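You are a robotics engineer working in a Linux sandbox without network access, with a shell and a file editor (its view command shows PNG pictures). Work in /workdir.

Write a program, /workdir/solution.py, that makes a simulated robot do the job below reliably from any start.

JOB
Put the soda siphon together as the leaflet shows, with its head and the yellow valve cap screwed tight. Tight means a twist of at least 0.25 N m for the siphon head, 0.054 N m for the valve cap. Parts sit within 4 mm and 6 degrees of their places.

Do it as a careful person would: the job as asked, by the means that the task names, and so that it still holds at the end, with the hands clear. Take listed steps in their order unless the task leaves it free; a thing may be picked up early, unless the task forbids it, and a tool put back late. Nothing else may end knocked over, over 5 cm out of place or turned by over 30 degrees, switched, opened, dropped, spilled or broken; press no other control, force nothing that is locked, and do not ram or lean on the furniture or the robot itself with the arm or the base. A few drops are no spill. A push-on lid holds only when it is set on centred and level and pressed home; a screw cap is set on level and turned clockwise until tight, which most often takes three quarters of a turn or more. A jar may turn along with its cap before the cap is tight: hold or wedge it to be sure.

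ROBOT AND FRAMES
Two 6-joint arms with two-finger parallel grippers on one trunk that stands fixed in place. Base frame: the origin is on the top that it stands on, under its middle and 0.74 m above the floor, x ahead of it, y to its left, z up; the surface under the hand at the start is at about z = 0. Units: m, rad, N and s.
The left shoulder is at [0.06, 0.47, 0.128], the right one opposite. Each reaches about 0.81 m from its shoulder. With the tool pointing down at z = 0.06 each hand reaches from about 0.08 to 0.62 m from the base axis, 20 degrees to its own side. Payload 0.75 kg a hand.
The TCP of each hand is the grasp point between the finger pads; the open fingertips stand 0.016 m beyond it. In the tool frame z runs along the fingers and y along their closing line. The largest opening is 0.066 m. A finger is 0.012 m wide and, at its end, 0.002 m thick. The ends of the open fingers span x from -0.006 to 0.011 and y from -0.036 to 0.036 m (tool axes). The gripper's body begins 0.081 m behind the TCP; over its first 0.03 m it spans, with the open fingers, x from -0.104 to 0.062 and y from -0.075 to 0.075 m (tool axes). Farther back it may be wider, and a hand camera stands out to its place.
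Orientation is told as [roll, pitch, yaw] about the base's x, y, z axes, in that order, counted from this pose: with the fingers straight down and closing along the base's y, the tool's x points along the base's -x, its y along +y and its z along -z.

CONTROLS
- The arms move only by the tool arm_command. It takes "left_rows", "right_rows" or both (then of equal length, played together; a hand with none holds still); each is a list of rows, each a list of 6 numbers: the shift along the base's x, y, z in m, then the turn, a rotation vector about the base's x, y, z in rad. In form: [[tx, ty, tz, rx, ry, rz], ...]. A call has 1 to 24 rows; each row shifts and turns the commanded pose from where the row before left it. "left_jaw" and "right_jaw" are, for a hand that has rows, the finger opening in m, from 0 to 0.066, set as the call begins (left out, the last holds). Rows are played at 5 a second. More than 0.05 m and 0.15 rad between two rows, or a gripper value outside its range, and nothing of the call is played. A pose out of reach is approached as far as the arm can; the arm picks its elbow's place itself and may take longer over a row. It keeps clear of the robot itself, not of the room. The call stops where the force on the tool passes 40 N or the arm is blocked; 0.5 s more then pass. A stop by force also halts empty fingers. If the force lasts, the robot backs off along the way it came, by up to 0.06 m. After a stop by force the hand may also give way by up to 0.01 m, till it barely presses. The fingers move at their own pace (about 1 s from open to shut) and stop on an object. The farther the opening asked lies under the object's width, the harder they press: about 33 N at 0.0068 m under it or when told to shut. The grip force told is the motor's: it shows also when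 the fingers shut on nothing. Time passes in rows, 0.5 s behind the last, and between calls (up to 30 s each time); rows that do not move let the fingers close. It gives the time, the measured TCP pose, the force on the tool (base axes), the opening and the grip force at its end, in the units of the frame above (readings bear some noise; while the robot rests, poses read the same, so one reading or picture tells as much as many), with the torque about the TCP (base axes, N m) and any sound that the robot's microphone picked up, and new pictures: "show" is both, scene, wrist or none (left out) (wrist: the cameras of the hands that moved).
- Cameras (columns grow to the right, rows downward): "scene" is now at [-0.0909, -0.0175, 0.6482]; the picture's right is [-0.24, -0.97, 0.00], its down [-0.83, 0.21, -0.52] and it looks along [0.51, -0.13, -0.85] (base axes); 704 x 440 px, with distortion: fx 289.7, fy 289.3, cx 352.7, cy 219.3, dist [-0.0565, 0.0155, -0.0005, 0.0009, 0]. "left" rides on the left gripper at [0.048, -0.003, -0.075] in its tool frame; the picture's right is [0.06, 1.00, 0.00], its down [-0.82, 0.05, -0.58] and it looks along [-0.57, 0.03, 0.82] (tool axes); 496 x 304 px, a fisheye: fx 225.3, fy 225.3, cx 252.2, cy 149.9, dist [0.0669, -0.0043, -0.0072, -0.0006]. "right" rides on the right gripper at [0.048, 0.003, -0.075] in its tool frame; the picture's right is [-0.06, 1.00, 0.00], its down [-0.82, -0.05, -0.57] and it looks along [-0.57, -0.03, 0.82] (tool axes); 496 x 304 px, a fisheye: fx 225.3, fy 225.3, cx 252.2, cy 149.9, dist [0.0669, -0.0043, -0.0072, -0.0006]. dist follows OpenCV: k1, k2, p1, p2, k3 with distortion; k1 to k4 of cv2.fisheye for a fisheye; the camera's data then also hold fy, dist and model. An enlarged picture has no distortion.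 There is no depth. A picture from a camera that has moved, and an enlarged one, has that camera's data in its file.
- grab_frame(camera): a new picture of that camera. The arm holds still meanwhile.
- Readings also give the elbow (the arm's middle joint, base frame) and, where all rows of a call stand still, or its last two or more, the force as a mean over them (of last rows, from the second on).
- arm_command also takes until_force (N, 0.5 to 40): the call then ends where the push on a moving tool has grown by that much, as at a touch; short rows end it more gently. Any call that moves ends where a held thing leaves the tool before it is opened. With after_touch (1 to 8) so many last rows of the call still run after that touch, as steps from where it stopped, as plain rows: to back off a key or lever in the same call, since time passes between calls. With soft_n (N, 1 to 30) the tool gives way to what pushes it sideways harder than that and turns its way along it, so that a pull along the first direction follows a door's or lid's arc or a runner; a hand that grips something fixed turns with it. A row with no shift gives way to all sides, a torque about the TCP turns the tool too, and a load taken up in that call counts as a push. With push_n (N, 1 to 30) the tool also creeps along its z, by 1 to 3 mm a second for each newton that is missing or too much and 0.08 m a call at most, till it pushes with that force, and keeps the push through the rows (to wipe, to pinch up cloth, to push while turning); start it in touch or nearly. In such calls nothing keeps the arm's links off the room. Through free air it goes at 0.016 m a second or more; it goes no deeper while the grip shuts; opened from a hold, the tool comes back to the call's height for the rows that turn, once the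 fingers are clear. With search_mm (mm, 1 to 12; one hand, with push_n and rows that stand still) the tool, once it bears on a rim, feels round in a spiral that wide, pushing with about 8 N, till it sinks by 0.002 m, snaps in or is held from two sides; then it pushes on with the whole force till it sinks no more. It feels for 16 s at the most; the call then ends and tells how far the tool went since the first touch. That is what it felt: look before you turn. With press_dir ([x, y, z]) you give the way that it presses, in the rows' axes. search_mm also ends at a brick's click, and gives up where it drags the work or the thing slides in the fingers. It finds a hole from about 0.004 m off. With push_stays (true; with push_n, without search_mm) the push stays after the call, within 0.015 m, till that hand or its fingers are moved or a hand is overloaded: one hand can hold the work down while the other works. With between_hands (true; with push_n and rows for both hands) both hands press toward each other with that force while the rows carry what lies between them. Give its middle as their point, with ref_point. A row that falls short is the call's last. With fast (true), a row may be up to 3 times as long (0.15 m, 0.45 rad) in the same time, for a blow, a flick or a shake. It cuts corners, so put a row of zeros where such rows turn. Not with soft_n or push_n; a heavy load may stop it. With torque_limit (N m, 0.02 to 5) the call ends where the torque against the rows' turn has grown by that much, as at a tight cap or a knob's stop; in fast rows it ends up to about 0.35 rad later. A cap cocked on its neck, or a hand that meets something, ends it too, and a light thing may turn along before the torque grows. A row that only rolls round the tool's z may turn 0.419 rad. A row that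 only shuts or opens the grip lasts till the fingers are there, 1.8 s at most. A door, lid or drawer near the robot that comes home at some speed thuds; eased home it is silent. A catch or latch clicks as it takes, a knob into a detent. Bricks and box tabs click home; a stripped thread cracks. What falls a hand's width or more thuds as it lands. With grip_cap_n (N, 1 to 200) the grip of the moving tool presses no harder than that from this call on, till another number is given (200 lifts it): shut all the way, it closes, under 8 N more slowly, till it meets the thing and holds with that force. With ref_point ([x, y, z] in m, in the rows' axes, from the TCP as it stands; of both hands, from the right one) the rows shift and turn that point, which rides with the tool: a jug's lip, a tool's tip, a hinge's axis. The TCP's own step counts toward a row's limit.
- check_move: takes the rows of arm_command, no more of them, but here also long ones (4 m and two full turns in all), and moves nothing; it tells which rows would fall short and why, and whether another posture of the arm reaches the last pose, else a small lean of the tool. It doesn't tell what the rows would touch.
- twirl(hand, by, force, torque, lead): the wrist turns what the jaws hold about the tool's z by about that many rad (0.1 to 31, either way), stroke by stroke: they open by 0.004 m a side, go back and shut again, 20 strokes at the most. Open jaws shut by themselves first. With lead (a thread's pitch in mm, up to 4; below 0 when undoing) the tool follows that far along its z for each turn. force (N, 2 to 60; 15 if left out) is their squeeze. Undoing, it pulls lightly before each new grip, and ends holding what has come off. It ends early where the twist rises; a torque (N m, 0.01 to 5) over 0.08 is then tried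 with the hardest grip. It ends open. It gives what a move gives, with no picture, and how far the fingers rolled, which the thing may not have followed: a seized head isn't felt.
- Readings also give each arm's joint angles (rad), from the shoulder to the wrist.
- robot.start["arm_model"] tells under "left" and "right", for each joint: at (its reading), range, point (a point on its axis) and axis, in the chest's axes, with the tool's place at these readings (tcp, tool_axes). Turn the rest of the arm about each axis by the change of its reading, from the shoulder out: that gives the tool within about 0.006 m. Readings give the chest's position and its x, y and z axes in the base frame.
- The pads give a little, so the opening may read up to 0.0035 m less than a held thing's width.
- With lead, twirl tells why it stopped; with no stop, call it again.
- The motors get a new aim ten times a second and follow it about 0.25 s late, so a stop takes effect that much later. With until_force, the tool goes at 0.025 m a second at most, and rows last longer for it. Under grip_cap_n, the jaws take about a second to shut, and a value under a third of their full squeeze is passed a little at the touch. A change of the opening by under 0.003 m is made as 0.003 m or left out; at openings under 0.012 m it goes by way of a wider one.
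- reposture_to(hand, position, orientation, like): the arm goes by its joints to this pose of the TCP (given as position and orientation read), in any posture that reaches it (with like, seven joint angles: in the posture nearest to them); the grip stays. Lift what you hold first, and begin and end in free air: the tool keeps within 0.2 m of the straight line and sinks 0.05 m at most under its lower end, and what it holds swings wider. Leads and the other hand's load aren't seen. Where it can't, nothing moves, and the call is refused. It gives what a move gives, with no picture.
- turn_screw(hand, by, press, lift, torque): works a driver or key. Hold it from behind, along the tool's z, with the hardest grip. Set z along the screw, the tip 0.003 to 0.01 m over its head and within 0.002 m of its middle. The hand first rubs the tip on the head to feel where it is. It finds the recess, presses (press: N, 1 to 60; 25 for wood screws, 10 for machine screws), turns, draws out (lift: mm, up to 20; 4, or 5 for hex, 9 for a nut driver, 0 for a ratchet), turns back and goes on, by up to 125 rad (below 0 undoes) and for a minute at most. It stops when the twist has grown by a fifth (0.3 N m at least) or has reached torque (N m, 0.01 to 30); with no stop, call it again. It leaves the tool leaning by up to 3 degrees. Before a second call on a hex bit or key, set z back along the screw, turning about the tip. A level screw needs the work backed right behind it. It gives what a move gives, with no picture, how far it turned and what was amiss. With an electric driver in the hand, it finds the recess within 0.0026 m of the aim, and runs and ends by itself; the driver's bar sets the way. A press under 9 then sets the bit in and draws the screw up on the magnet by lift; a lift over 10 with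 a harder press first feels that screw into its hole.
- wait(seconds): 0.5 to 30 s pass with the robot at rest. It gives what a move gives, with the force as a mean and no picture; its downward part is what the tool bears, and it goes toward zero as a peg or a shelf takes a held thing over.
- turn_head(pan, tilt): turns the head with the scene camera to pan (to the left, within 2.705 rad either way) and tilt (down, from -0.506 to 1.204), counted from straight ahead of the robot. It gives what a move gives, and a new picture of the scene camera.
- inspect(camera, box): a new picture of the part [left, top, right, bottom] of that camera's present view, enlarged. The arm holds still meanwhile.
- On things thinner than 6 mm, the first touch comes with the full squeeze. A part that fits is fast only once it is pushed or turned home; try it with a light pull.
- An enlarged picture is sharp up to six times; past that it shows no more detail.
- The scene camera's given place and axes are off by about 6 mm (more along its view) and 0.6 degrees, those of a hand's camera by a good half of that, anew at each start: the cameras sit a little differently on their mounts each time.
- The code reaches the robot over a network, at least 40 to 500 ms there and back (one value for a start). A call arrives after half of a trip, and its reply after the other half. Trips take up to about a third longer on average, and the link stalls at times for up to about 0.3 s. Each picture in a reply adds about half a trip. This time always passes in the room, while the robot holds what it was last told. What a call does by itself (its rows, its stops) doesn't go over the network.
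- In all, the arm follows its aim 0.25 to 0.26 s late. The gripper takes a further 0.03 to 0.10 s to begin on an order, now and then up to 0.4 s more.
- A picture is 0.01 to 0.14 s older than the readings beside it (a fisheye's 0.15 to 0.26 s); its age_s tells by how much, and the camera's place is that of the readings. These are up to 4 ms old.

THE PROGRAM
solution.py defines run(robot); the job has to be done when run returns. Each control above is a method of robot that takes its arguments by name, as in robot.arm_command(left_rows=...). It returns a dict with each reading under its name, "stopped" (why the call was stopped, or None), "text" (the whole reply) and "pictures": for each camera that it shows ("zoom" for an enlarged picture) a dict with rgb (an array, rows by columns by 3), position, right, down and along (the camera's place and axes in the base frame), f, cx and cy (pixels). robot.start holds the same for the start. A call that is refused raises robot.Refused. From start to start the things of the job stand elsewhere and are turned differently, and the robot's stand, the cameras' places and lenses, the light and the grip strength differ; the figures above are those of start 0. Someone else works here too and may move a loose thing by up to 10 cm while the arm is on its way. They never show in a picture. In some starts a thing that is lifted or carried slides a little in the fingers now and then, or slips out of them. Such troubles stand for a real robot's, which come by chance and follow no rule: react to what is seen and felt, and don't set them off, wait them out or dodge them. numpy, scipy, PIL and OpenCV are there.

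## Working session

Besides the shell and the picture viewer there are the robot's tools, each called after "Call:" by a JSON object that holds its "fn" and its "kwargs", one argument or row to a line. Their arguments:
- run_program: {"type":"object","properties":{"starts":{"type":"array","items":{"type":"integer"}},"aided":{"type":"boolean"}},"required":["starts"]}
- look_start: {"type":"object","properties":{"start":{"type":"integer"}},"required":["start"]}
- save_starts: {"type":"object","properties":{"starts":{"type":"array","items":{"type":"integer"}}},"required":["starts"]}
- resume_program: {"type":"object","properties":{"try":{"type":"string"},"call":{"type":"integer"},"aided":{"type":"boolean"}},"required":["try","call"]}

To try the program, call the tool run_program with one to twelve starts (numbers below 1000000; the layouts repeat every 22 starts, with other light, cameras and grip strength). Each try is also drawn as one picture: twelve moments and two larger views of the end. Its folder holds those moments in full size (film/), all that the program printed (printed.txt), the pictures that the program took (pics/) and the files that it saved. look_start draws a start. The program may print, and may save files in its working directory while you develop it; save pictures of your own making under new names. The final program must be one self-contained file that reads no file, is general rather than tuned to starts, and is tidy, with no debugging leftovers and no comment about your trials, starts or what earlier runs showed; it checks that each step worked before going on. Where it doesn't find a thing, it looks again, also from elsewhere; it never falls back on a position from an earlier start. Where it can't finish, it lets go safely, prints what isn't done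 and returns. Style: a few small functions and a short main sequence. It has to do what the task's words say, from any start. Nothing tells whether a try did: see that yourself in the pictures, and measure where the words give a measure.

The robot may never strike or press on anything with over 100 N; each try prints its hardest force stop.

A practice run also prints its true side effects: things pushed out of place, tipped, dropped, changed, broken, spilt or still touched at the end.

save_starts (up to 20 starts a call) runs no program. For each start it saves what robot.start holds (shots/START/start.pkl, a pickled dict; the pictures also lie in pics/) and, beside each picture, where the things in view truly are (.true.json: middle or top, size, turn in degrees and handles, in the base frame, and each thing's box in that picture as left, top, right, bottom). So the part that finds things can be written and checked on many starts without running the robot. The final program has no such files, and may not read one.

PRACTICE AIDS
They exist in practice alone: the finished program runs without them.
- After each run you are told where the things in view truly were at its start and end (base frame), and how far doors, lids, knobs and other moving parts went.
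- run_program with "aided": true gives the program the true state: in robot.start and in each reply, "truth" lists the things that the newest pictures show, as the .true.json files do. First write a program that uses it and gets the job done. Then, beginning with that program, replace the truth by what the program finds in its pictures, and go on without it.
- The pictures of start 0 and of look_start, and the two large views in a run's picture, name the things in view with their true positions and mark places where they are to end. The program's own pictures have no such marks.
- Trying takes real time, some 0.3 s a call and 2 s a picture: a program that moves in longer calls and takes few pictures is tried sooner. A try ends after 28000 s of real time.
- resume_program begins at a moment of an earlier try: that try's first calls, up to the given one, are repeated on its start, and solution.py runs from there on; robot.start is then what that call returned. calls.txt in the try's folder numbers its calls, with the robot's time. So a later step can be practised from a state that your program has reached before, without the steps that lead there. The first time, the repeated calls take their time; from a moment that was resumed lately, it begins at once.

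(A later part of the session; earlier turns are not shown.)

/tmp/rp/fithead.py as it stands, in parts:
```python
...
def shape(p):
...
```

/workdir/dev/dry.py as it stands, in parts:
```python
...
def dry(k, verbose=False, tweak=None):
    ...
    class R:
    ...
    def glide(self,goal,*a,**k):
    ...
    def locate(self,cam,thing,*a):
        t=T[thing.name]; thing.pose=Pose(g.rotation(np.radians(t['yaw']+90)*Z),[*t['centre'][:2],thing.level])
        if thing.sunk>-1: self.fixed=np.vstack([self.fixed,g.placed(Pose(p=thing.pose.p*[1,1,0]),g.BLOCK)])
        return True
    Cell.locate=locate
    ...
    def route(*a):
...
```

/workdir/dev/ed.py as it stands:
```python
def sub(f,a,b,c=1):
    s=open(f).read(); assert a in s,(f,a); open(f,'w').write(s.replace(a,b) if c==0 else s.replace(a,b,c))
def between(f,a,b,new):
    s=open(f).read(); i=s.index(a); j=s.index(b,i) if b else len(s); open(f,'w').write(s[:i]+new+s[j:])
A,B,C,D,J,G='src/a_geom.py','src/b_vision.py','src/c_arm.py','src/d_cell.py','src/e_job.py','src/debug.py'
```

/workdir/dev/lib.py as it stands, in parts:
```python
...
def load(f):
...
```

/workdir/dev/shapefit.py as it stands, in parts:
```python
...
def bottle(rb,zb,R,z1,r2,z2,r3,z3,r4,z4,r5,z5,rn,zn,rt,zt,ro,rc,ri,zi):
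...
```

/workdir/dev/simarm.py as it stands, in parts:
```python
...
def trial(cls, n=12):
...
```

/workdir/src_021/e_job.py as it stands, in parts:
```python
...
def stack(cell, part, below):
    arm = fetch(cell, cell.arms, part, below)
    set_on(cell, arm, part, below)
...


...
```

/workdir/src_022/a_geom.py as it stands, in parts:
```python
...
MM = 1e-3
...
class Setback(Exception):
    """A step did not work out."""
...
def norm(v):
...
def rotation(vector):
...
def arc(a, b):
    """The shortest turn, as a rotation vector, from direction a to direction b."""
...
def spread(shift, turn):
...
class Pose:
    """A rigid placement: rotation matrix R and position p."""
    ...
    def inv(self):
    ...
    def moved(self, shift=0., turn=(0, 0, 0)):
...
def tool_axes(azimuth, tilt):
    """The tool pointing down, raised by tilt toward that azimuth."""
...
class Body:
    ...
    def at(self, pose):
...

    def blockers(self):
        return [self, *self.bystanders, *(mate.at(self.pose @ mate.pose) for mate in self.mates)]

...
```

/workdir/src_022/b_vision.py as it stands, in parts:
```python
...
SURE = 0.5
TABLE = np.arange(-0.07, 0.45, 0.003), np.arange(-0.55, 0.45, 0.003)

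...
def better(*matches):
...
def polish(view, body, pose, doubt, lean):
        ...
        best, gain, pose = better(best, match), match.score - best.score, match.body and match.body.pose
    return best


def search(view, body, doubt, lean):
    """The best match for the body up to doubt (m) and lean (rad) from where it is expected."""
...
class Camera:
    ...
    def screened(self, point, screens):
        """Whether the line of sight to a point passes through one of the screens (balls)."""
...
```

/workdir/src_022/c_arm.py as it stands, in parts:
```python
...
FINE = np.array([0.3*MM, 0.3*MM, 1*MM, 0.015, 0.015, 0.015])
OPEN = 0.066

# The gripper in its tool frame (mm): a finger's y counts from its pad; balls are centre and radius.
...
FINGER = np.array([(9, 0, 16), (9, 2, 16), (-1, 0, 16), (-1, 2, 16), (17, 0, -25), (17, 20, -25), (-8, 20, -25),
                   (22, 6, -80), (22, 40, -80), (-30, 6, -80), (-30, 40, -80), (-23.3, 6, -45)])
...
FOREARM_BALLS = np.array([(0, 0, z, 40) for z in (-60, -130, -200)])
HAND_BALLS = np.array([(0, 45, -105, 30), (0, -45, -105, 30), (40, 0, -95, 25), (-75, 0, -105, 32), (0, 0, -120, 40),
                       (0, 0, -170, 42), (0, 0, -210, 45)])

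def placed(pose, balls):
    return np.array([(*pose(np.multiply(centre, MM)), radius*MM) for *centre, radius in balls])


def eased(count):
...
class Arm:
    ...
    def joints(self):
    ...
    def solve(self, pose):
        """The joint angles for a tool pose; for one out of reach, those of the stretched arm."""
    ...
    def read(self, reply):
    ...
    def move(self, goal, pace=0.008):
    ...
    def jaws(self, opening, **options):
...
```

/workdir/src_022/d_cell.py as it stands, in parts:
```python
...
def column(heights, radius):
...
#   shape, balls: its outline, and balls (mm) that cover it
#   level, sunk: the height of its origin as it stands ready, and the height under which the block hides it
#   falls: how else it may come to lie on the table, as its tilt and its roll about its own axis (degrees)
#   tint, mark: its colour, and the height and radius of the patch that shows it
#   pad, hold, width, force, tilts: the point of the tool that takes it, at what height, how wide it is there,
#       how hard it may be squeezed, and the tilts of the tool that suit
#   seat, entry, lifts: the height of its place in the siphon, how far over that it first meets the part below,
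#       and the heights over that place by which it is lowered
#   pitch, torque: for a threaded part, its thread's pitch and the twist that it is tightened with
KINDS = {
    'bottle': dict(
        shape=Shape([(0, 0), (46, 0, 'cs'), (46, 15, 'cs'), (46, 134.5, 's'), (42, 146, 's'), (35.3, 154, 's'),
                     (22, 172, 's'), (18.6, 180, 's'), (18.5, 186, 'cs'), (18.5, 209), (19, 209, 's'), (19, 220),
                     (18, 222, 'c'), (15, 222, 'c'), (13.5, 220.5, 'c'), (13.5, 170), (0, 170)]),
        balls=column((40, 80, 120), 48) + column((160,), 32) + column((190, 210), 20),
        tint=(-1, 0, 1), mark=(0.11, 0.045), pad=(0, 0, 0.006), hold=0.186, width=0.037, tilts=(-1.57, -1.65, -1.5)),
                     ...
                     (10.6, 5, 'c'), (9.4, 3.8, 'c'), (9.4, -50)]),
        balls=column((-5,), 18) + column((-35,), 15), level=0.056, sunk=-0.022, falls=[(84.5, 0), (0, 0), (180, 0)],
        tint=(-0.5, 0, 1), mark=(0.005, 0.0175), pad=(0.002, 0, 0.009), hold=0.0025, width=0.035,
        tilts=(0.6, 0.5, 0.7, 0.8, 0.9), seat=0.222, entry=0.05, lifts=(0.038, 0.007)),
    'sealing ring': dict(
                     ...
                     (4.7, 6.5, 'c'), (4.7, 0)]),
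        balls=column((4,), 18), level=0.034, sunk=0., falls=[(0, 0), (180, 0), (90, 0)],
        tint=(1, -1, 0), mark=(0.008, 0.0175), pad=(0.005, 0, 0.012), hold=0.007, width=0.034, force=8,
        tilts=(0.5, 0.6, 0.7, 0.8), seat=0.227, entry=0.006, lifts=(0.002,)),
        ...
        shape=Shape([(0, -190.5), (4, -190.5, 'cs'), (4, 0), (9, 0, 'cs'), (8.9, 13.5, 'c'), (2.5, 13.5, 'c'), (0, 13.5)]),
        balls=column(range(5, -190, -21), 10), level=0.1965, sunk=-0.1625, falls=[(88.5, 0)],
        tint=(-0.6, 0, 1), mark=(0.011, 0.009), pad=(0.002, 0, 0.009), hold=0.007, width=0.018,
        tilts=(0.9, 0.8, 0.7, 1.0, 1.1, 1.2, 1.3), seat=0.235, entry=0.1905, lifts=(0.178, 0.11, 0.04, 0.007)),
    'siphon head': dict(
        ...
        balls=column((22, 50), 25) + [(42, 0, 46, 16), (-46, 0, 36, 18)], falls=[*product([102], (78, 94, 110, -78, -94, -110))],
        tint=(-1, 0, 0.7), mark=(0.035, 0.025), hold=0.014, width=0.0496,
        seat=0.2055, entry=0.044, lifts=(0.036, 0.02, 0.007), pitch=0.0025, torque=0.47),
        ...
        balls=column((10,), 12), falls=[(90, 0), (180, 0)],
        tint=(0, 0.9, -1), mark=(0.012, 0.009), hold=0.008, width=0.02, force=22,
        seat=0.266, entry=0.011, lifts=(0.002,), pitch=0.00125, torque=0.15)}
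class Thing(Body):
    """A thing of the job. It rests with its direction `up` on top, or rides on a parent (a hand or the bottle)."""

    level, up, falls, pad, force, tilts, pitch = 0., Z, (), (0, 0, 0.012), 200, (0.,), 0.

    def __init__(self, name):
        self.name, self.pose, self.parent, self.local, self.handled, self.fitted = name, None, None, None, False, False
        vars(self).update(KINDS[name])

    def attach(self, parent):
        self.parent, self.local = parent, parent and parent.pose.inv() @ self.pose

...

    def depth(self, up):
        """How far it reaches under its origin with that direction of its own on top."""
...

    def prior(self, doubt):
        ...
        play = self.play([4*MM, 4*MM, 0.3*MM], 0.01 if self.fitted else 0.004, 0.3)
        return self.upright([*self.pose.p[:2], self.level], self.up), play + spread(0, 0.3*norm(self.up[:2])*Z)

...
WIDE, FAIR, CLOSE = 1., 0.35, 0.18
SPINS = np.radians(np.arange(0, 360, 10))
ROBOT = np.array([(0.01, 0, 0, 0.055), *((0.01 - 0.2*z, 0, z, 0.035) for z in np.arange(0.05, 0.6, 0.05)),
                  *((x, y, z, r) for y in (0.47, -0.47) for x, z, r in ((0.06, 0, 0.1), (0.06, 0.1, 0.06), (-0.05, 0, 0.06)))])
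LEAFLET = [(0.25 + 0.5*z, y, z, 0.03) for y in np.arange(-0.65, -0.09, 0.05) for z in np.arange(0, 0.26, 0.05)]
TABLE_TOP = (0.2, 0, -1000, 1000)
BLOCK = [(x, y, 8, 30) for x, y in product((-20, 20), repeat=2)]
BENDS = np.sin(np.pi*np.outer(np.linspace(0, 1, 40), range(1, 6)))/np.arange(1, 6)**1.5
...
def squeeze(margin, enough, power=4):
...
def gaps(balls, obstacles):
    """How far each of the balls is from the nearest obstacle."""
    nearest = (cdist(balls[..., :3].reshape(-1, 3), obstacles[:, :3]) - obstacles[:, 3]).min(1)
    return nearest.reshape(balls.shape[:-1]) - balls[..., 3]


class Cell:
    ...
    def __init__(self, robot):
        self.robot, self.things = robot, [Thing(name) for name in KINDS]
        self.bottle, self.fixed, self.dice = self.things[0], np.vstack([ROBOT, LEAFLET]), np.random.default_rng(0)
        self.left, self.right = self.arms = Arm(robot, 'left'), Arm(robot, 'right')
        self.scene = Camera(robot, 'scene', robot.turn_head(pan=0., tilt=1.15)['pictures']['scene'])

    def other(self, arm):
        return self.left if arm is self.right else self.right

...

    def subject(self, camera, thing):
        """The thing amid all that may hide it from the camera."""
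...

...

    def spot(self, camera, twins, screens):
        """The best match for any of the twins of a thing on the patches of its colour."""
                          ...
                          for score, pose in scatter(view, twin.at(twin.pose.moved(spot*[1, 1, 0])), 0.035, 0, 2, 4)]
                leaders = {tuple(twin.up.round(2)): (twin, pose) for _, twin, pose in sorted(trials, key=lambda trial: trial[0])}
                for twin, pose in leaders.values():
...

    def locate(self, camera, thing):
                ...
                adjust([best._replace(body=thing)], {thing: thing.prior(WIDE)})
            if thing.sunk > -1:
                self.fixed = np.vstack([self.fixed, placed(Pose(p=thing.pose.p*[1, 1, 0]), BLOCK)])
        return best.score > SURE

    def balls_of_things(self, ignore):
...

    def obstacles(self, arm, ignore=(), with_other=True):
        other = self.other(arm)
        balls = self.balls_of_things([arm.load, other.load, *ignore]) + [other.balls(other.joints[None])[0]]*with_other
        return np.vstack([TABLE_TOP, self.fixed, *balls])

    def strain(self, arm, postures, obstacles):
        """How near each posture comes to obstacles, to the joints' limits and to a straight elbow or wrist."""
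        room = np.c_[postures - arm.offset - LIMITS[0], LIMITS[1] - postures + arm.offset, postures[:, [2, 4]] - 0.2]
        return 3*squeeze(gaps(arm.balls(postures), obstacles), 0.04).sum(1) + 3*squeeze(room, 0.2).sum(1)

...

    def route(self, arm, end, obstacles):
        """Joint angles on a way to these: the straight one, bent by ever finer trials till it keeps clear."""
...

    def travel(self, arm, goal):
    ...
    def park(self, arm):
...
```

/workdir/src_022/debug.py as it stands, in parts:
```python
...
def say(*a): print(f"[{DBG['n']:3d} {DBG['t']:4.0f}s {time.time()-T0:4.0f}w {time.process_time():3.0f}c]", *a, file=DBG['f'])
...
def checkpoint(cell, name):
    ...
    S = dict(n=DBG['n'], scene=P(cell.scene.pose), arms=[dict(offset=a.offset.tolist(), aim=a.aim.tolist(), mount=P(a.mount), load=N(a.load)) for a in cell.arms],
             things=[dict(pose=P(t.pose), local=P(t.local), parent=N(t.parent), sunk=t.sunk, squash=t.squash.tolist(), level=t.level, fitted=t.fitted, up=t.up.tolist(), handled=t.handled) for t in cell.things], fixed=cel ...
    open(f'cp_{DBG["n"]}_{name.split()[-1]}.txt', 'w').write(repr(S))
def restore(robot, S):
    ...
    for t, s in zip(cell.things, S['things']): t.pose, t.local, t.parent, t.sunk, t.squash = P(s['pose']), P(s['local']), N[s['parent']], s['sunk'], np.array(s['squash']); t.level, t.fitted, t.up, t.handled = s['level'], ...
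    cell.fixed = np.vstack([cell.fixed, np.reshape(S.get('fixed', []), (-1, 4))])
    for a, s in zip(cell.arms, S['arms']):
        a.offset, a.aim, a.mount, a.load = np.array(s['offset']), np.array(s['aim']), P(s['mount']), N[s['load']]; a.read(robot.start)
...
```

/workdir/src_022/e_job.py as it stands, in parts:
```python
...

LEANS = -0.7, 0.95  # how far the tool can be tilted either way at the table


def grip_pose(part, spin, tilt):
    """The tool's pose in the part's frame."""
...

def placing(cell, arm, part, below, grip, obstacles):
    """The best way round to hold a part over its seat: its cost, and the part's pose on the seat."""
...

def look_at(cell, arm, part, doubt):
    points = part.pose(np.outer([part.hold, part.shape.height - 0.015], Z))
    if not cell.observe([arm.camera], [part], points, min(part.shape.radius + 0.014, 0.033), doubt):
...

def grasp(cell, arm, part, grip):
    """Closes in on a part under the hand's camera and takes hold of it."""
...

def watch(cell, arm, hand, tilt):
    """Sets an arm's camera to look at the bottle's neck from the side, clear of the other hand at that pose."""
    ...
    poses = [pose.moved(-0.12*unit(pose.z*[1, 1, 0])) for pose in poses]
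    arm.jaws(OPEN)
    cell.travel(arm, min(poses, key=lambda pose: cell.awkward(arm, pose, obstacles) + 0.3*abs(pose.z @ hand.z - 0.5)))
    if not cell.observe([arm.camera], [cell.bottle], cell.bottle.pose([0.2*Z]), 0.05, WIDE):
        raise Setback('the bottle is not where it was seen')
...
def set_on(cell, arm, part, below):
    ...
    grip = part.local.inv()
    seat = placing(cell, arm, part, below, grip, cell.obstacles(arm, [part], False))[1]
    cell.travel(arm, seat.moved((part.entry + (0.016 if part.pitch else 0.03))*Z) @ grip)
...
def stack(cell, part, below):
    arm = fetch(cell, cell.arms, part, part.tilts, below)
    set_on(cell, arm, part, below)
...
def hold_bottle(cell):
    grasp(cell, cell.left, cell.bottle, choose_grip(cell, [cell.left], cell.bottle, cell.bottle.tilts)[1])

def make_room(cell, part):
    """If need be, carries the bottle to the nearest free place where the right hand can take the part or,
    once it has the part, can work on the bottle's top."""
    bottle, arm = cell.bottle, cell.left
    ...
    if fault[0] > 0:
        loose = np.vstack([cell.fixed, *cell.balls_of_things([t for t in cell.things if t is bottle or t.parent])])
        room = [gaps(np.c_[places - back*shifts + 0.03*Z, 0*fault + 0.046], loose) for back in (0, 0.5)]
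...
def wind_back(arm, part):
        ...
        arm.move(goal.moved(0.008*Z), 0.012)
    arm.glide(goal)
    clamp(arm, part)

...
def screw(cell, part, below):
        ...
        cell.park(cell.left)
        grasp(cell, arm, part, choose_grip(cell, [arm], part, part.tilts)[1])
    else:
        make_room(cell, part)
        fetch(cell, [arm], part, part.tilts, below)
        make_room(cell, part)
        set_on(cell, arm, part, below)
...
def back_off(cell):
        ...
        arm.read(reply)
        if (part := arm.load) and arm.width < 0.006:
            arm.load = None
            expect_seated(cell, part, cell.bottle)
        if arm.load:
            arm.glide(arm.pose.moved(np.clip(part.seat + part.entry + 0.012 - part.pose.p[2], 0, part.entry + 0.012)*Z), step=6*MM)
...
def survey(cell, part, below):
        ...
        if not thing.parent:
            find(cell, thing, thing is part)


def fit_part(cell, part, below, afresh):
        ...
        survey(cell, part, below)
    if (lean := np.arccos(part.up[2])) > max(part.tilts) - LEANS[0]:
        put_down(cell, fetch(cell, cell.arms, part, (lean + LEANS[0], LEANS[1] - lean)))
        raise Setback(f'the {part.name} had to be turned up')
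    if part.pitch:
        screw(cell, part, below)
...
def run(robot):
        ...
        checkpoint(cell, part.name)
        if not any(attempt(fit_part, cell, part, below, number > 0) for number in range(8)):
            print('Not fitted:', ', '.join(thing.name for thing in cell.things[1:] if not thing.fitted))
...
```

```bash
cd /workdir; python3 - <<'E'
exec(open('dev/ed.py').read())
# ---- arm
between(C,"HAND_BALLS = np.array(","\n\n\ndef placed",'''HAND_BALLS = np.array([*((0, y, -90, 25) for y in (-58, -20, 20, 58)), (46, 0, -84, 22), (-82, 0, -102, 31), (-45, 0, -102, 28),
                       (0, 0, -125, 38), (0, 0, -170, 42), (0, 0, -210, 45)])''')
sub(C,'''    def blockers(self):
        fingers''','''    def bare(self, width):
        """A twin with empty fingers at that opening."""
        twin = copy(self)
        twin.load, twin.width = None, width
        return twin

    def blockers(self):
        fingers''')
sub(B,"TABLE = np.arange(-0.07, 0.45, 0.003), np.arange(-0.55, 0.45, 0.003)","TABLE = np.arange(-0.08, 0.6, 0.003), np.arange(-0.55, 0.55, 0.003)")
# ---- kinds
sub(D,"""#   level, sunk: the height of its origin as it stands ready, and the height under which the block hides it
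#   falls: how else it may come to lie on the table, as its tilt and its roll about its own axis (degrees)
""","""#   level, sunk, slot: the height of its origin as it stands ready, the height under which the drying block hides it,
#       and its place along that block
#   falls, rest: how else it may come to lie, as its tilt and its roll about its own axis (degrees),
#       and the tilt in which it is best put down
""")
sub(D,"""#       how hard it may be squeezed, and the tilts of the tool that suit
""","""#       how hard it may be squeezed, and the tilts of the tool that suit
#   holds: the heights at which it can be taken only to be put down again
""")
sub(D,"""balls=column((40, 80, 120), 48) + column((160,), 32)""","""balls=column((12, 40, 68, 96, 122), 49) + column((160,), 32)""")
sub(D,"""level=0.056, sunk=-0.022, falls=[(84.5, 0), (0, 0), (180, 0)],
        tint=(-0.5, 0, 1), mark=(0.005, 0.0175), pad=(0.002, 0, 0.009), hold=0.0025, width=0.035,
        tilts=(0.6, 0.5, 0.7, 0.8, 0.9), seat""","""level=0.056, sunk=-0.022, slot=0.07,
        falls=[(84.5, 0), (0, 0), (180, 0)], rest=84.5, tint=(-0.5, 0, 1), mark=(0.005, 0.0175),
        pad=(0.002, 0, 0.009), hold=0.0025, width=0.035, holds=(-0.0225, -0.008, -0.04),
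        tilts=(0.6, 0.5, 0.7, 0.8, 0.9, 1.1, 1.3), seat""")
sub(D,"""level=0.034, sunk=0., falls=[(0, 0), (180, 0), (90, 0)],
        tint=(1, -1, 0), mark=(0.008, 0.0175), pad=(0.005, 0, 0.012), hold=0.007, width=0.034, force=8,""","""level=0.034, sunk=0., slot=0., falls=[(0, 0), (180, 0), (90, 0)],
        tint=(1, -1, 0), mark=(0.008, 0.0175), pad=(0.005, 0, 0.012), hold=0.007, width=0.034, force=8, holds=(0.003,),""")
sub(D,"""sunk=-0.1625, falls=[(88.5, 0)],
        tint=(-0.6, 0, 1), mark=(0.011, 0.009), pad=(0.002, 0, 0.009), hold=0.007, width=0.018,
""","""sunk=-0.1625, slot=-0.07,
        falls=[(88.5, 0), (80, 0), (101, 0), (113, 0)], rest=88.5, tint=(-0.6, 0, 1), mark=(0.011, 0.009),
        pad=(0.002, 0, 0.009), hold=0.007, width=0.018, holds=(-0.07, -0.02, -0.12, -0.17),
""")
sub(D,"hold=0.014, width=0.0496,","hold=0.014, width=0.0496, holds=(0.022, 0.01, 0.066),")
sub(D,"hold=0.008, width=0.02, force=22,","hold=0.008, width=0.02, force=22, holds=(0.009,),")
sub(D,'''    """A thing of the job. It rests with its direction `up` on top, or rides on a parent (a hand or the bottle)."""

    level, up, falls, pad, force, tilts, pitch = 0., Z, (), (0, 0, 0.012), 200, (0.,), 0.
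''','''    """A thing of the job. It rests with its direction `up` on top, or rides on a parent (a hand or the bottle).
    `held` is the height at which a hand has it or is about to take it."""

    level, up, falls, rest, pad, force, tilts, holds, held, pitch = 0., Z, (), 0., (0, 0, 0.012), 200, (0.,), (), 0., 0.
''')
sub(D,"        vars(self).update(KINDS[name])\n","""        vars(self).update(KINDS[name])
        self.opening = min(OPEN, self.width + 0.031)
""")
sub(D,'''    def depth(self, up):''','''    def is_loose(self):
        """Whether it is neither in the drying block, nor in a hand, nor on the bottle."""
        return self.sunk == -1 and not self.parent

    def depth(self, up):''')
sub(D,"play + spread(0, 0.3*norm(self.up[:2])*Z)","play + spread(0, norm(self.up[:2])*np.r_[.03, .03, .3])")
# ---- cell
sub(D,"""(0.06, 0, 0.1), (0.06, 0.1, 0.06)""","""(0.06, -0.03, 0.11), (0.06, 0.09, 0.065)""")
sub(D,"BLOCK = [(x, y, 8, 30) for x, y in product((-20, 20), repeat=2)]","BLOCK, BLOCK_SIZE = [*product(np.linspace(-92, 92, 9), (-27, 0, 27), [14], [20])], np.array([0.105, 0.04, 0.034])")
sub(D,'''    nearest = (cdist(balls[..., :3].reshape(-1, 3), obstacles[:, :3]) - obstacles[:, 3]).min(1)
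    return nearest.reshape(balls.shape[:-1]) - balls[..., 3]''','''    lots = np.array_split(balls[..., :3].reshape(-1, 3), 1 + balls.size//2000)
    nearest = np.concatenate([(cdist(lot, obstacles[:, :3]) - obstacles[:, 3]).min(1) for lot in lots])
    return nearest.reshape(balls.shape[:-1]) - balls[..., 3]''')
sub(D,'''        self.bottle, self.fixed, self.dice = self.things[0], np.vstack([ROBOT, LEAFLET]), np.random.default_rng(0)
''','''        self.bottle, self.block, self.snags, self.dice = self.things[0], Pose(p=-Z), [], np.random.default_rng(0)
''')
sub(D,'''    def subject(self, camera, thing):''','''    def place_block(self):
        """Lays the drying block under the parts that stand in it."""
        racked = [thing for thing in self.things if thing.pose and thing.sunk > -1]
        if racked:
            x, y, _ = racked[0].pose.p - racked[-1].pose.p if len(racked) > 1 else self.block.R[:, 0]
            self.block = Pose(rotation(np.arctan2(y, x)*Z), racked[-1].pose.p*[1, 1, 0]) @ Pose(p=-racked[-1].slot*X)

    def subject(self, camera, thing):''')
between(D,"                leaders = {tuple(twin.up","        return best\n\n    def locate",'''                leaders = {(*twin.up.round(2), round(np.sign(pose.R[0, 0])*twin.up[2])): (twin, pose)
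                           for _, twin, pose in sorted(trials, key=lambda trial: trial[0])}
                for twin, pose in leaders.values():
                    twin = self.grounded(twin.at(pose), pose(height*Z) - camera.pose.p)
                    if not camera.screened(twin.pose(height*Z), screens):
                        best = better(best, search(view, twin, 0.015, 0.08))
''')
sub(D,'''    def spot(self, camera, twins, screens):''','''    def grounded(self, twin, ray):
        """Slides a twin along a line of sight till it rests on the drying block or else on the table."""
        for twin.level in (twin.level + BLOCK_SIZE[2]*twin.is_loose(), twin.level):
            twin.pose = twin.pose.moved(ray*(twin.level - twin.pose.p[2])/ray[2])
            if np.all(np.abs(self.block.inv()(twin.pose(np.mean(twin.balls, 0)[2]*MM*Z))[:2]) < BLOCK_SIZE[:2]):
                break
        return twin

    def spot(self, camera, twins, screens):''')
sub(D,'''            if thing.sunk > -1:
                self.fixed = np.vstack([self.fixed, placed(Pose(p=thing.pose.p*[1, 1, 0]), BLOCK)])
''','')
sub(D,'''    def obstacles(self, arm, ignore=(), with_other=True):
        other = self.other(arm)
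        balls = self.balls_of_things([arm.load, other.load, *ignore]) + [other.balls(other.joints[None])[0]]*with_other
        return np.vstack([TABLE_TOP, self.fixed, *balls])
''','''    def clutter(self, ignore):
        """Balls that cover what stands on the table."""
        return np.vstack([ROBOT, LEAFLET, placed(self.block, BLOCK), *self.balls_of_things(ignore)])

    def obstacles(self, arm, ignore=(), with_other=True):
        other = self.right if arm.side == 'left' else self.left
        clutter = self.clutter([self.left.load, self.right.load, *ignore])
        return np.vstack([TABLE_TOP, clutter, *other.balls(other.joints[None])[:with_other]])
''')
sub(D,"        other = self.right if arm.side == 'left' else self.left\n","        other = self.other(arm)\n")
sub(D,"return self.left if arm is self.right else self.right","return self.left if arm.side == 'right' else self.right")
between(D,"        return 3*squeeze(gaps(arm.balls(postures)","    def route(self",'''        gap = gaps(arm.balls(postures), obstacles)
        return (3*squeeze(gap, 0.04) + 1000*np.maximum(-gap, 0)).sum(1) + 3*squeeze(room, 0.2).sum(1)

    def awkward(self, arm, poses, obstacles):
        """How ill each of the tool poses is suited for fine work."""
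        q = np.array([arm.solve(pose) for pose in poses])
        wrists, fingers = (np.array([pose.p - back*pose.z for pose in poses]) - arm.shoulder for back in (0.2, 0.02))
        beyond = np.maximum(norm(wrists) - 0.6, 0) + np.maximum(0.143 - norm(fingers[:, :2]), 0)
        bends = 4*squeeze(q[:, 2], 1, 2) + 3*squeeze(q[:, 4], 0.6, 2) + 0.02*q[:, 3]**2 + 0.05*(q[:, 3] - arm.q[3])**2
        return self.strain(arm, q, obstacles) + bends + 2000*beyond

''')
# ---- job
between(J,"LEANS = -0.7","def grip_pose",'''TILTS = np.array([-0.7, -0.45, -0.2, 0., 0.25, 0.5, 0.75, 0.95])  # the tilts of the tool that the table allows

# A way to take a part: the tool's pose in the part's frame, the height at which it holds the part,
# and whether the part can go on to its seat like that.
Grip = namedtuple('Grip', 'cost arm pose hold proper')


''')
between(J,"def placing(","def look_at(",'''def placing(cell, arm, part, below, grip):
    """The best way round to hold a part over its seat: its cost, and the part's pose on the seat."""
    seats, obstacles = [Pose(rotation(spin*Z), seat_of(part, below)) for spin in SPINS], cell.obstacles(arm, [part], False)
    costs = sum(cell.awkward(arm.bare(part.width), [seat.moved(lift*Z) @ grip for seat in seats], obstacles)
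                for lift in (0.01, part.entry + 0.015))
    costs += [2*abs(arm.solve(seat @ grip)[5] + STROKE)*bool(part.pitch) for seat in seats]
    return costs.min(), seats[costs.argmin()]


def proper_grips(cell, arm, part, below):
    for rank, tilt in enumerate(part.tilts):
        later = placing(cell, arm, part, below, grip_pose(part, 0, tilt))[0] if below else 0
        for spin in SPINS:
            at_lever = 0 if part.shape.round else 32*np.sin(spin)**4 + 2*np.sin(spin)**2
            yield Grip(0.1*rank + later + at_lever + 3*(arm is cell.right), arm, grip_pose(part, spin, tilt), part.hold, True)


def makeshift_grips(arm, part):
    """Grips from above that serve to move a part to a free place, and to turn it toward its resting tilt."""
    uprights = np.array([tool_axes(0, tilt)[2] for tilt in TILTS])
    for (rank, hold), spin, tilt, lean in product(enumerate(part.holds), SPINS, TILTS, (0, -0.3, 0.3)):
        axes = part.pose.R.T @ tool_axes(spin, tilt) @ rotation(lean*X)
        missing, skew = np.abs(np.arccos(0.999*uprights @ axes[2]) - np.radians(part.rest)).min(), abs(axes[2, 1])
        span = np.max(np.minimum(np.abs(part.shape.corners - [0, hold]), 0.035) @ [np.sqrt(abs(1 - skew**2)), skew])
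        cost = 15 + rank + 10*missing + 10*skew**2 + 1000*max(span - part.opening/2 + 0.002, 0)
        yield Grip(cost, arm, Pose(axes, hold*Z - axes @ part.pad), hold, False)


def best_grip(cell, part, grips):
    """Of one arm's grips, the one that suits best where the part is now, lifted clear of what the part rests on."""
    arm, floor, poses, costs = grips[0].arm, part.pose.p[2] - part.depth(part.pose.R[2]), [], []
    for grip in grips:
        pose = part.pose @ grip.pose
        lift = max(floor + 0.0015 + abs(pose.R[2, 1])*part.opening/2 - pose(FINGER[:4]*MM)[:, 2].min(), 0)
        snagged = sum(squeeze(norm(pose.p - snag.p)/0.04 + norm((pose.R - snag.R).ravel()), 1, 1) for snag in cell.snags)
        poses.append(pose.moved(lift*Z))
        costs.append(grip.cost + 30*pose.R[2, 1]**2 + 800*lift + 30*snagged)
    obstacles = cell.obstacles(arm, [part], with_other=part is cell.bottle)
    costs += sum(cell.awkward(arm.bare(part.opening), [backed(pose, back) for pose in poses], obstacles) for back in (0, .03, .06))
    return grips[costs.argmin()]._replace(cost=costs.min(), pose=part.pose.inv() @ poses[costs.argmin()])


def choose_grip(cell, arms, part, below=None):
    """The best proper grip for any of these arms, unless a loose part calls for a makeshift one."""
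    options = [best_grip(cell, part, [*proper_grips(cell, arm, part, below)]) for arm in arms]
    if part.holds and part.is_loose() and min(grip.cost for grip in options) > 20:
        options += [best_grip(cell, part, [*makeshift_grips(arm, part)]) for arm in cell.arms]
    say('grips', [(g.arm.side, round(g.cost, 1), g.hold, g.proper) for g in options])
    return min(options, key=lambda grip: grip.cost)


''')
sub(J,"np.outer([part.hold, part.shape.height - 0.015], Z)","np.outer([part.held, min(part.shape.height - 0.015, part.held + 0.045)], Z)")
between(J,"def grasp(","def watch(",'''def grasp(cell, part, grip):
    """Closes in on a part under the hand's camera and takes hold of it. A grip that fails is remembered as a snag."""
    arm, part.held = grip.arm, grip.hold
    cell.snags.append(part.pose @ grip.pose)
    arm.jaws(part.opening)
    cell.travel(arm, backed(part.pose @ grip.pose, 0.065 if part.pose.p[2] < 0.25 else 0.028))
    for back, doubt, step in ((0.025, WIDE, 7*MM), (0., FAIR, 3*MM), (0., CLOSE, 3*MM)):
        look_at(cell, arm, part, doubt)
        if arm.glide(backed(part.pose @ grip.pose, back), step=step, give=6*MM + step) > 0.01:
            raise Setback(f'the hand does not get to the {part.name}')
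    clamp(arm, part, part.width - 0.0065 if grip.proper else EMPTY)
    cell.snags.pop()


def clamp(arm, part, least):
    arm.jaws(0., grip_cap_n=part.force)
    if arm.width < least:
        raise Setback(f'the fingers missed the {part.name}')


def let_go(arm, part, distance):
    arm.jaws(min(OPEN, arm.width + 0.019))
    arm.load, part.squash = None, np.eye(3)
    arm.move(backed(arm.pose, distance))


def fetch(cell, arms, part, below):
    """Lifts a part from where it is; gives the arm that has it."""
    if part.parent in arms:
        return part.parent
    if part.is_loose():
        make_room(cell, part)
    grip = choose_grip(cell, arms, part, below)
    arm, depth = grip.arm, part.entry - rise(part) if part.parent else part.sunk + part.depth(Z)
    cell.park(cell.other(arm))
    grasp(cell, part, grip)
    part.attach(arm)
    if part.name == 'sealing ring':
        part.squash = np.eye(3) - min(1 - (arm.width + 0.0004)/0.035, 0.2)*np.outer(part.local.R[1], part.local.R[1])
    arm.load, part.sunk, part.handled = part, -1., True
    if arm.glide(arm.pose.moved((max(depth, 0) + 0.015)*Z), step=5*MM, give=0.015) > 0.007:
        raise Setback(f'the {part.name} does not come up')
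    seen = attempt(look_at, cell, arm, part, FAIR)
    if not grip.proper:
        put_down(cell, arm)
    if not (seen and grip.proper):
        raise Setback(f'the {part.name} has to be taken anew')
    return arm


def put_down(cell, arm):
    """Lowers the part in the hand onto a free place till it touches, as near to its resting tilt as the hand allows."""
    part, grip, obstacles = arm.load, arm.load.local.inv(), cell.obstacles(arm)
    rests = [Pose(R, part.depth(R[2])*Z) for R in (tool_axes(0, tilt) @ part.local.R for tilt in np.arange(-1.2, 1.2, 0.03))]
    rest = min(rests, key=lambda pose: abs(norm(arc(pose.z, Z)) - np.radians(part.rest))
               - 100*min(*placed(pose @ grip, HAND_BALLS) @ [0, 0, 1, -1], 0))
    places = np.repeat([*product(np.arange(0.1, 0.4, 0.04), np.arange(-0.32, 0.33, 0.04), [0])], 18, axis=0)
    poses = [Pose(rotation(spin*Z), place) @ rest @ grip for place, spin in zip(places, np.resize(SPINS[::2], len(places)))]
    costs = sum(cell.awkward(arm, [pose.moved(lift*Z) for pose in poses], obstacles) for lift in (0.015, 0.06))
    costs += 30*squeeze(gaps(np.c_[places, 0*costs], cell.clutter([part])), 0.13, 2) + 3*norm(places - part.pose.p)
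    costs += 100*np.maximum(norm(places - cell.right.shoulder) - 0.53, 0)*bool(part.pitch)
    cell.travel(arm, poses[costs.argmin()].moved(0.06*Z))
    arm.glide(poses[costs.argmin()].moved(-0.006*Z), step=4*MM, give=6*MM)
    part.pose = part.parent = None
    let_go(arm, part, 0.05)


''')
sub(J,'''    arm.jaws(OPEN)
    cell.travel(arm, min(poses, key=lambda pose: cell.awkward(arm, pose, obstacles) + 0.3*abs(pose.z @ hand.z - 0.5)))
''','''    arm.jaws(OPEN)
    cell.travel(arm, poses[np.argmin(cell.awkward(arm, poses, obstacles) + [0.3*abs(pose.z @ hand.z - 0.5) for pose in poses])])
''')
sub(J,"placing(cell, arm, part, below, grip, cell.obstacles(arm, [part], False))[1]","placing(cell, arm, part, below, grip)[1]")
sub(J,"arm = fetch(cell, cell.arms, part, part.tilts, below)","arm = fetch(cell, cell.arms, part, below)")
sub(J,"grasp(cell, cell.left, cell.bottle, choose_grip(cell, [cell.left], cell.bottle, cell.bottle.tilts)[1])","grasp(cell, cell.bottle, choose_grip(cell, [cell.left], cell.bottle))")
sub(J,'''the nearest free place where the right hand can take the part or,
    once it has the part, can work on the bottle's top."""''','''the nearest free place where a hand can get at the part or,
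    once the right hand has the part, where that can work on the bottle's top."""''')
sub(J,"loose = np.vstack([cell.fixed, *cell.balls_of_things([t for t in cell.things if t is bottle or t.parent])])","loose = cell.clutter([thing for thing in cell.things if thing is bottle or thing.parent])")
sub(J,"    arm.glide(goal)\n    clamp(arm, part)","    arm.glide(goal)\n    clamp(arm, part, part.width - 0.0065)")
sub(J,'''        grasp(cell, arm, part, choose_grip(cell, [arm], part, part.tilts)[1])
    else:
        make_room(cell, part)
        fetch(cell, [arm], part, part.tilts, below)
''','''        grasp(cell, part, choose_grip(cell, [arm], part))
    else:
        fetch(cell, [arm], part, below)
''')
sub(J,'''        if (part := arm.load) and arm.width < 0.006:
            arm.load = None
            expect_seated(cell, part, cell.bottle)
''','''        if (part := arm.load) and arm.width < EMPTY:
            arm.load, over_bottle = None, norm((part.pose.p - cell.bottle.pose.p)[:2]) < 0.08
            expect_seated(cell, part, cell.bottle)
            if not over_bottle:
                part.pose = part.parent = None
''')
sub(J,'''            find(cell, thing, thing is part)
''','''            find(cell, thing, thing is part)
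    cell.place_block()
''')
sub(J,'''    if (lean := np.arccos(part.up[2])) > max(part.tilts) - LEANS[0]:
        put_down(cell, fetch(cell, cell.arms, part, (lean + LEANS[0], LEANS[1] - lean)))
        raise Setback(f'the {part.name} had to be turned up')
''','')
sub(J,"for number in range(8))","for number in range(12))")
sub(C,"OPEN = 0.066\n","OPEN, EMPTY = 0.066, 0.004\n")
sub(G,", fixed=cell.fixed[len(ROBOT)+len(LEAFLET):].round(4).tolist())",", block=P(cell.block))")
sub(G,"\n    cell.fixed = np.vstack([cell.fixed, np.reshape(S.get('fixed', []), (-1, 4))])","; t.held = t.hold\n    cell.block = P(S.get('block')) or cell.block")
sub('dev/dry.py',"        if thing.sunk>-1: self.fixed=np.vstack([self.fixed,g.placed(Pose(p=thing.pose.p*[1,1,0]),g.BLOCK)])\n","")
E
grep -n "fixed\|LEANS" src/*.py | head; cat > /tmp/rp/d13.py <<'E'
import sys; sys.path.insert(0,'/workdir/dev')
import dry, numpy as np, time
np.set_printoptions(precision=2,suppress=True,linewidth=200)
dry.LIM=.01
def tweak(G,T,S):
    G['say']=lambda *a: print(S['part'].name, round(time.process_time()), *a) if a[0]=='grips' else None
print(dry.dry(int(sys.argv[1]),tweak=tweak))
E
export OMP_NUM_THREADS=1 OPENBLAS_NUM_THREADS=1; python3 /tmp/rp/d13.py 13 > /tmp/rp/o1 2>&1 & python3 /tmp/rp/d13.py 14 2>&1 | cut -c1-200; wait; cut -c1-200 /tmp/rp/o1
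```

```text
neck sleeve 4 grips [('left', np.float64(4.6), 0.0025, True), ('right', np.float64(13.5), 0.0025, True)]
sealing ring 11 grips [('left', np.float64(5.3), 0.007, True), ('right', np.float64(31.5), 0.007, True)]
riser tube 19 grips [('left', np.float64(12.9), 0.007, True), ('right', np.float64(14.7), 0.007, True)]
siphon head 32 grips [('left', np.float64(2.2), 0.186, True)]
siphon head 34 grips [('right', np.float64(11.7), 0.014, True)]
siphon head 43 grips [('left', np.float64(2.5), 0.186, True)]
valve cap 47 grips [('right', np.float64(23.2), 0.008, True), ('left', np.float64(335.2), 0.009, False), ('right', np.float64(18.7), 0.009, False)]
valve cap 58 grips [('right', np.float64(23.2), 0.008, True), ('left', np.float64(334.1), 0.009, False), ('right', np.float64(18.7), 0.009, False)]
valve cap 66 grips [('right', np.float64(23.2), 0.008, True), ('left', np.float64(334.1), 0.009, False), ('right', np.float64(18.7), 0.009, False)]
valve cap 73 grips [('right', np.float64(23.2), 0.008, True), ('left', np.float64(334.1), 0.009, False), ('right', np.float64(18.7), 0.009, False)]
valve cap 81 grips [('right', np.float64(23.2), 0.008, True), ('left', np.float64(334.1), 0.009, False), ('right', np.float64(18.7), 0.009, False)]
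valve cap 89 grips [('right', np.float64(23.2), 0.008, True), ('left', np.float64(334.1), 0.009, False), ('right', np.float64(18.7), 0.009, False)]
valve cap 98 grips [('right', np.float64(23.2), 0.008, True), ('left', np.float64(334.1), 0.009, False), ('right', np.float64(18.7), 0.009, False)]
valve cap 105 grips [('right', np.float64(23.2), 0.008, True), ('left', np.float64(334.1), 0.009, False), ('right', np.float64(18.7), 0.009, False)]
valve cap 113 grips [('right', np.float64(23.2), 0.008, True), ('left', np.float64(334.1), 0.009, False), ('right', np.float64(18.7), 0.009, False)]
valve cap 121 grips [('right', np.float64(23.2), 0.008, True), ('left', np.float64(334.1), 0.009, False), ('right', np.float64(18.7), 0.009, False)]
valve cap 129 grips [('right', np.float64(23.2), 0.008, True), ('left', np.float64(334.1), 0.009, False), ('right', np.float64(18.7), 0.009, False)]
valve cap 137 grips [('right', np.float64(23.2), 0.008, True), ('left', np.float64(334.1), 0.009, False), ('right', np.float64(18.7), 0.009, False)]
14: t696 cpu 144 route 91 bottle moved [10. 15.] ['Setback: the valve cap has to be taken anew.', 'Setback: the valve cap has to be taken anew.', 'Setback: the valve cap has to be taken anew.', 'Setba
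neck sleeve 4 grips [('left', np.float64(4.6), 0.0025, True), ('right', np.float64(24.5), 0.0025, True)]
sealing ring 11 grips [('left', np.float64(5.2), 0.007, True), ('right', np.float64(77.9), 0.007, True)]
riser tube 20 grips [('left', np.float64(12.0), 0.007, True), ('right', np.float64(15.2), 0.007, True)]
siphon head 31 grips [('right', np.float64(41.5), 0.014, True), ('left', np.float64(16.9), 0.022, False), ('right', np.float64(15.9), 0.022, False)]
siphon head 41 grips [('right', np.float64(41.4), 0.014, True), ('left', np.float64(16.9), 0.022, False), ('right', np.float64(16.0), 0.022, False)]
siphon head 50 grips [('right', np.float64(41.4), 0.014, True), ('left', np.float64(16.9), 0.022, False), ('right', np.float64(16.0), 0.022, False)]
siphon head 59 grips [('right', np.float64(41.4), 0.014, True), ('left', np.float64(16.9), 0.022, False), ('right', np.float64(16.0), 0.022, False)]
siphon head 68 grips [('right', np.float64(41.4), 0.014, True), ('left', np.float64(16.9), 0.022, False), ('right', np.float64(16.0), 0.022, False)]
siphon head 76 grips [('right', np.float64(41.4), 0.014, True), ('left', np.float64(16.9), 0.022, False), ('right', np.float64(16.0), 0.022, False)]
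siphon head 85 grips [('right', np.float64(41.4), 0.014, True), ('left', np.float64(16.9), 0.022, False), ('right', np.float64(16.0), 0.022, False)]
siphon head 94 grips [('right', np.float64(41.4), 0.014, True), ('left', np.float64(16.9), 0.022, False), ('right', np.float64(16.0), 0.022, False)]
siphon head 103 grips [('right', np.float64(41.4), 0.014, True), ('left', np.float64(16.9), 0.022, False), ('right', np.float64(16.0), 0.022, False)]
siphon head 111 grips [('right', np.float64(41.4), 0.014, True), ('left', np.float64(16.9), 0.022, False), ('right', np.float64(16.0), 0.022, False)]
siphon head 120 grips [('right', np.float64(41.4), 0.014, True), ('left', np.float64(16.9), 0.022, False), ('right', np.float64(16.0), 0.022, False)]
siphon head 130 grips [('right', np.float64(41.4), 0.014, True), ('left', np.float64(16.9), 0.022, False), ('right', np.float64(16.0), 0.022, False)]
13: t551 cpu 137 route 82 bottle moved [0. 0.] ['Setback: the siphon head has to be taken anew.', 'Setback: the siphon head has to be taken anew.', 'Setback: the siphon head has to be taken anew.', 'S
```

```bash
cd /workdir; ls; wc -l src/*.py; cat build.sh
```

```text
__pycache__
build.sh
dev
mont.py
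pics
runs
shots
solution.py
src
src_016
src_019
src_021
src_022
start0
v
  169 src/a_geom.py
  230 src/b_vision.py
  222 src/c_arm.py
  284 src/d_cell.py
  121 src/debug.py
  435 src/e_job.py
    6 src/t1.py
   20 src/t2.py
 1487 total
#!/bin/bash
# build.sh main-part [debug...] -> solution.py
cd /workdir; cat src/a_geom.py src/b_vision.py src/c_arm.py src/d_cell.py "$@" > solution.py; python3 -m py_compile solution.py && wc -l solution.py
```

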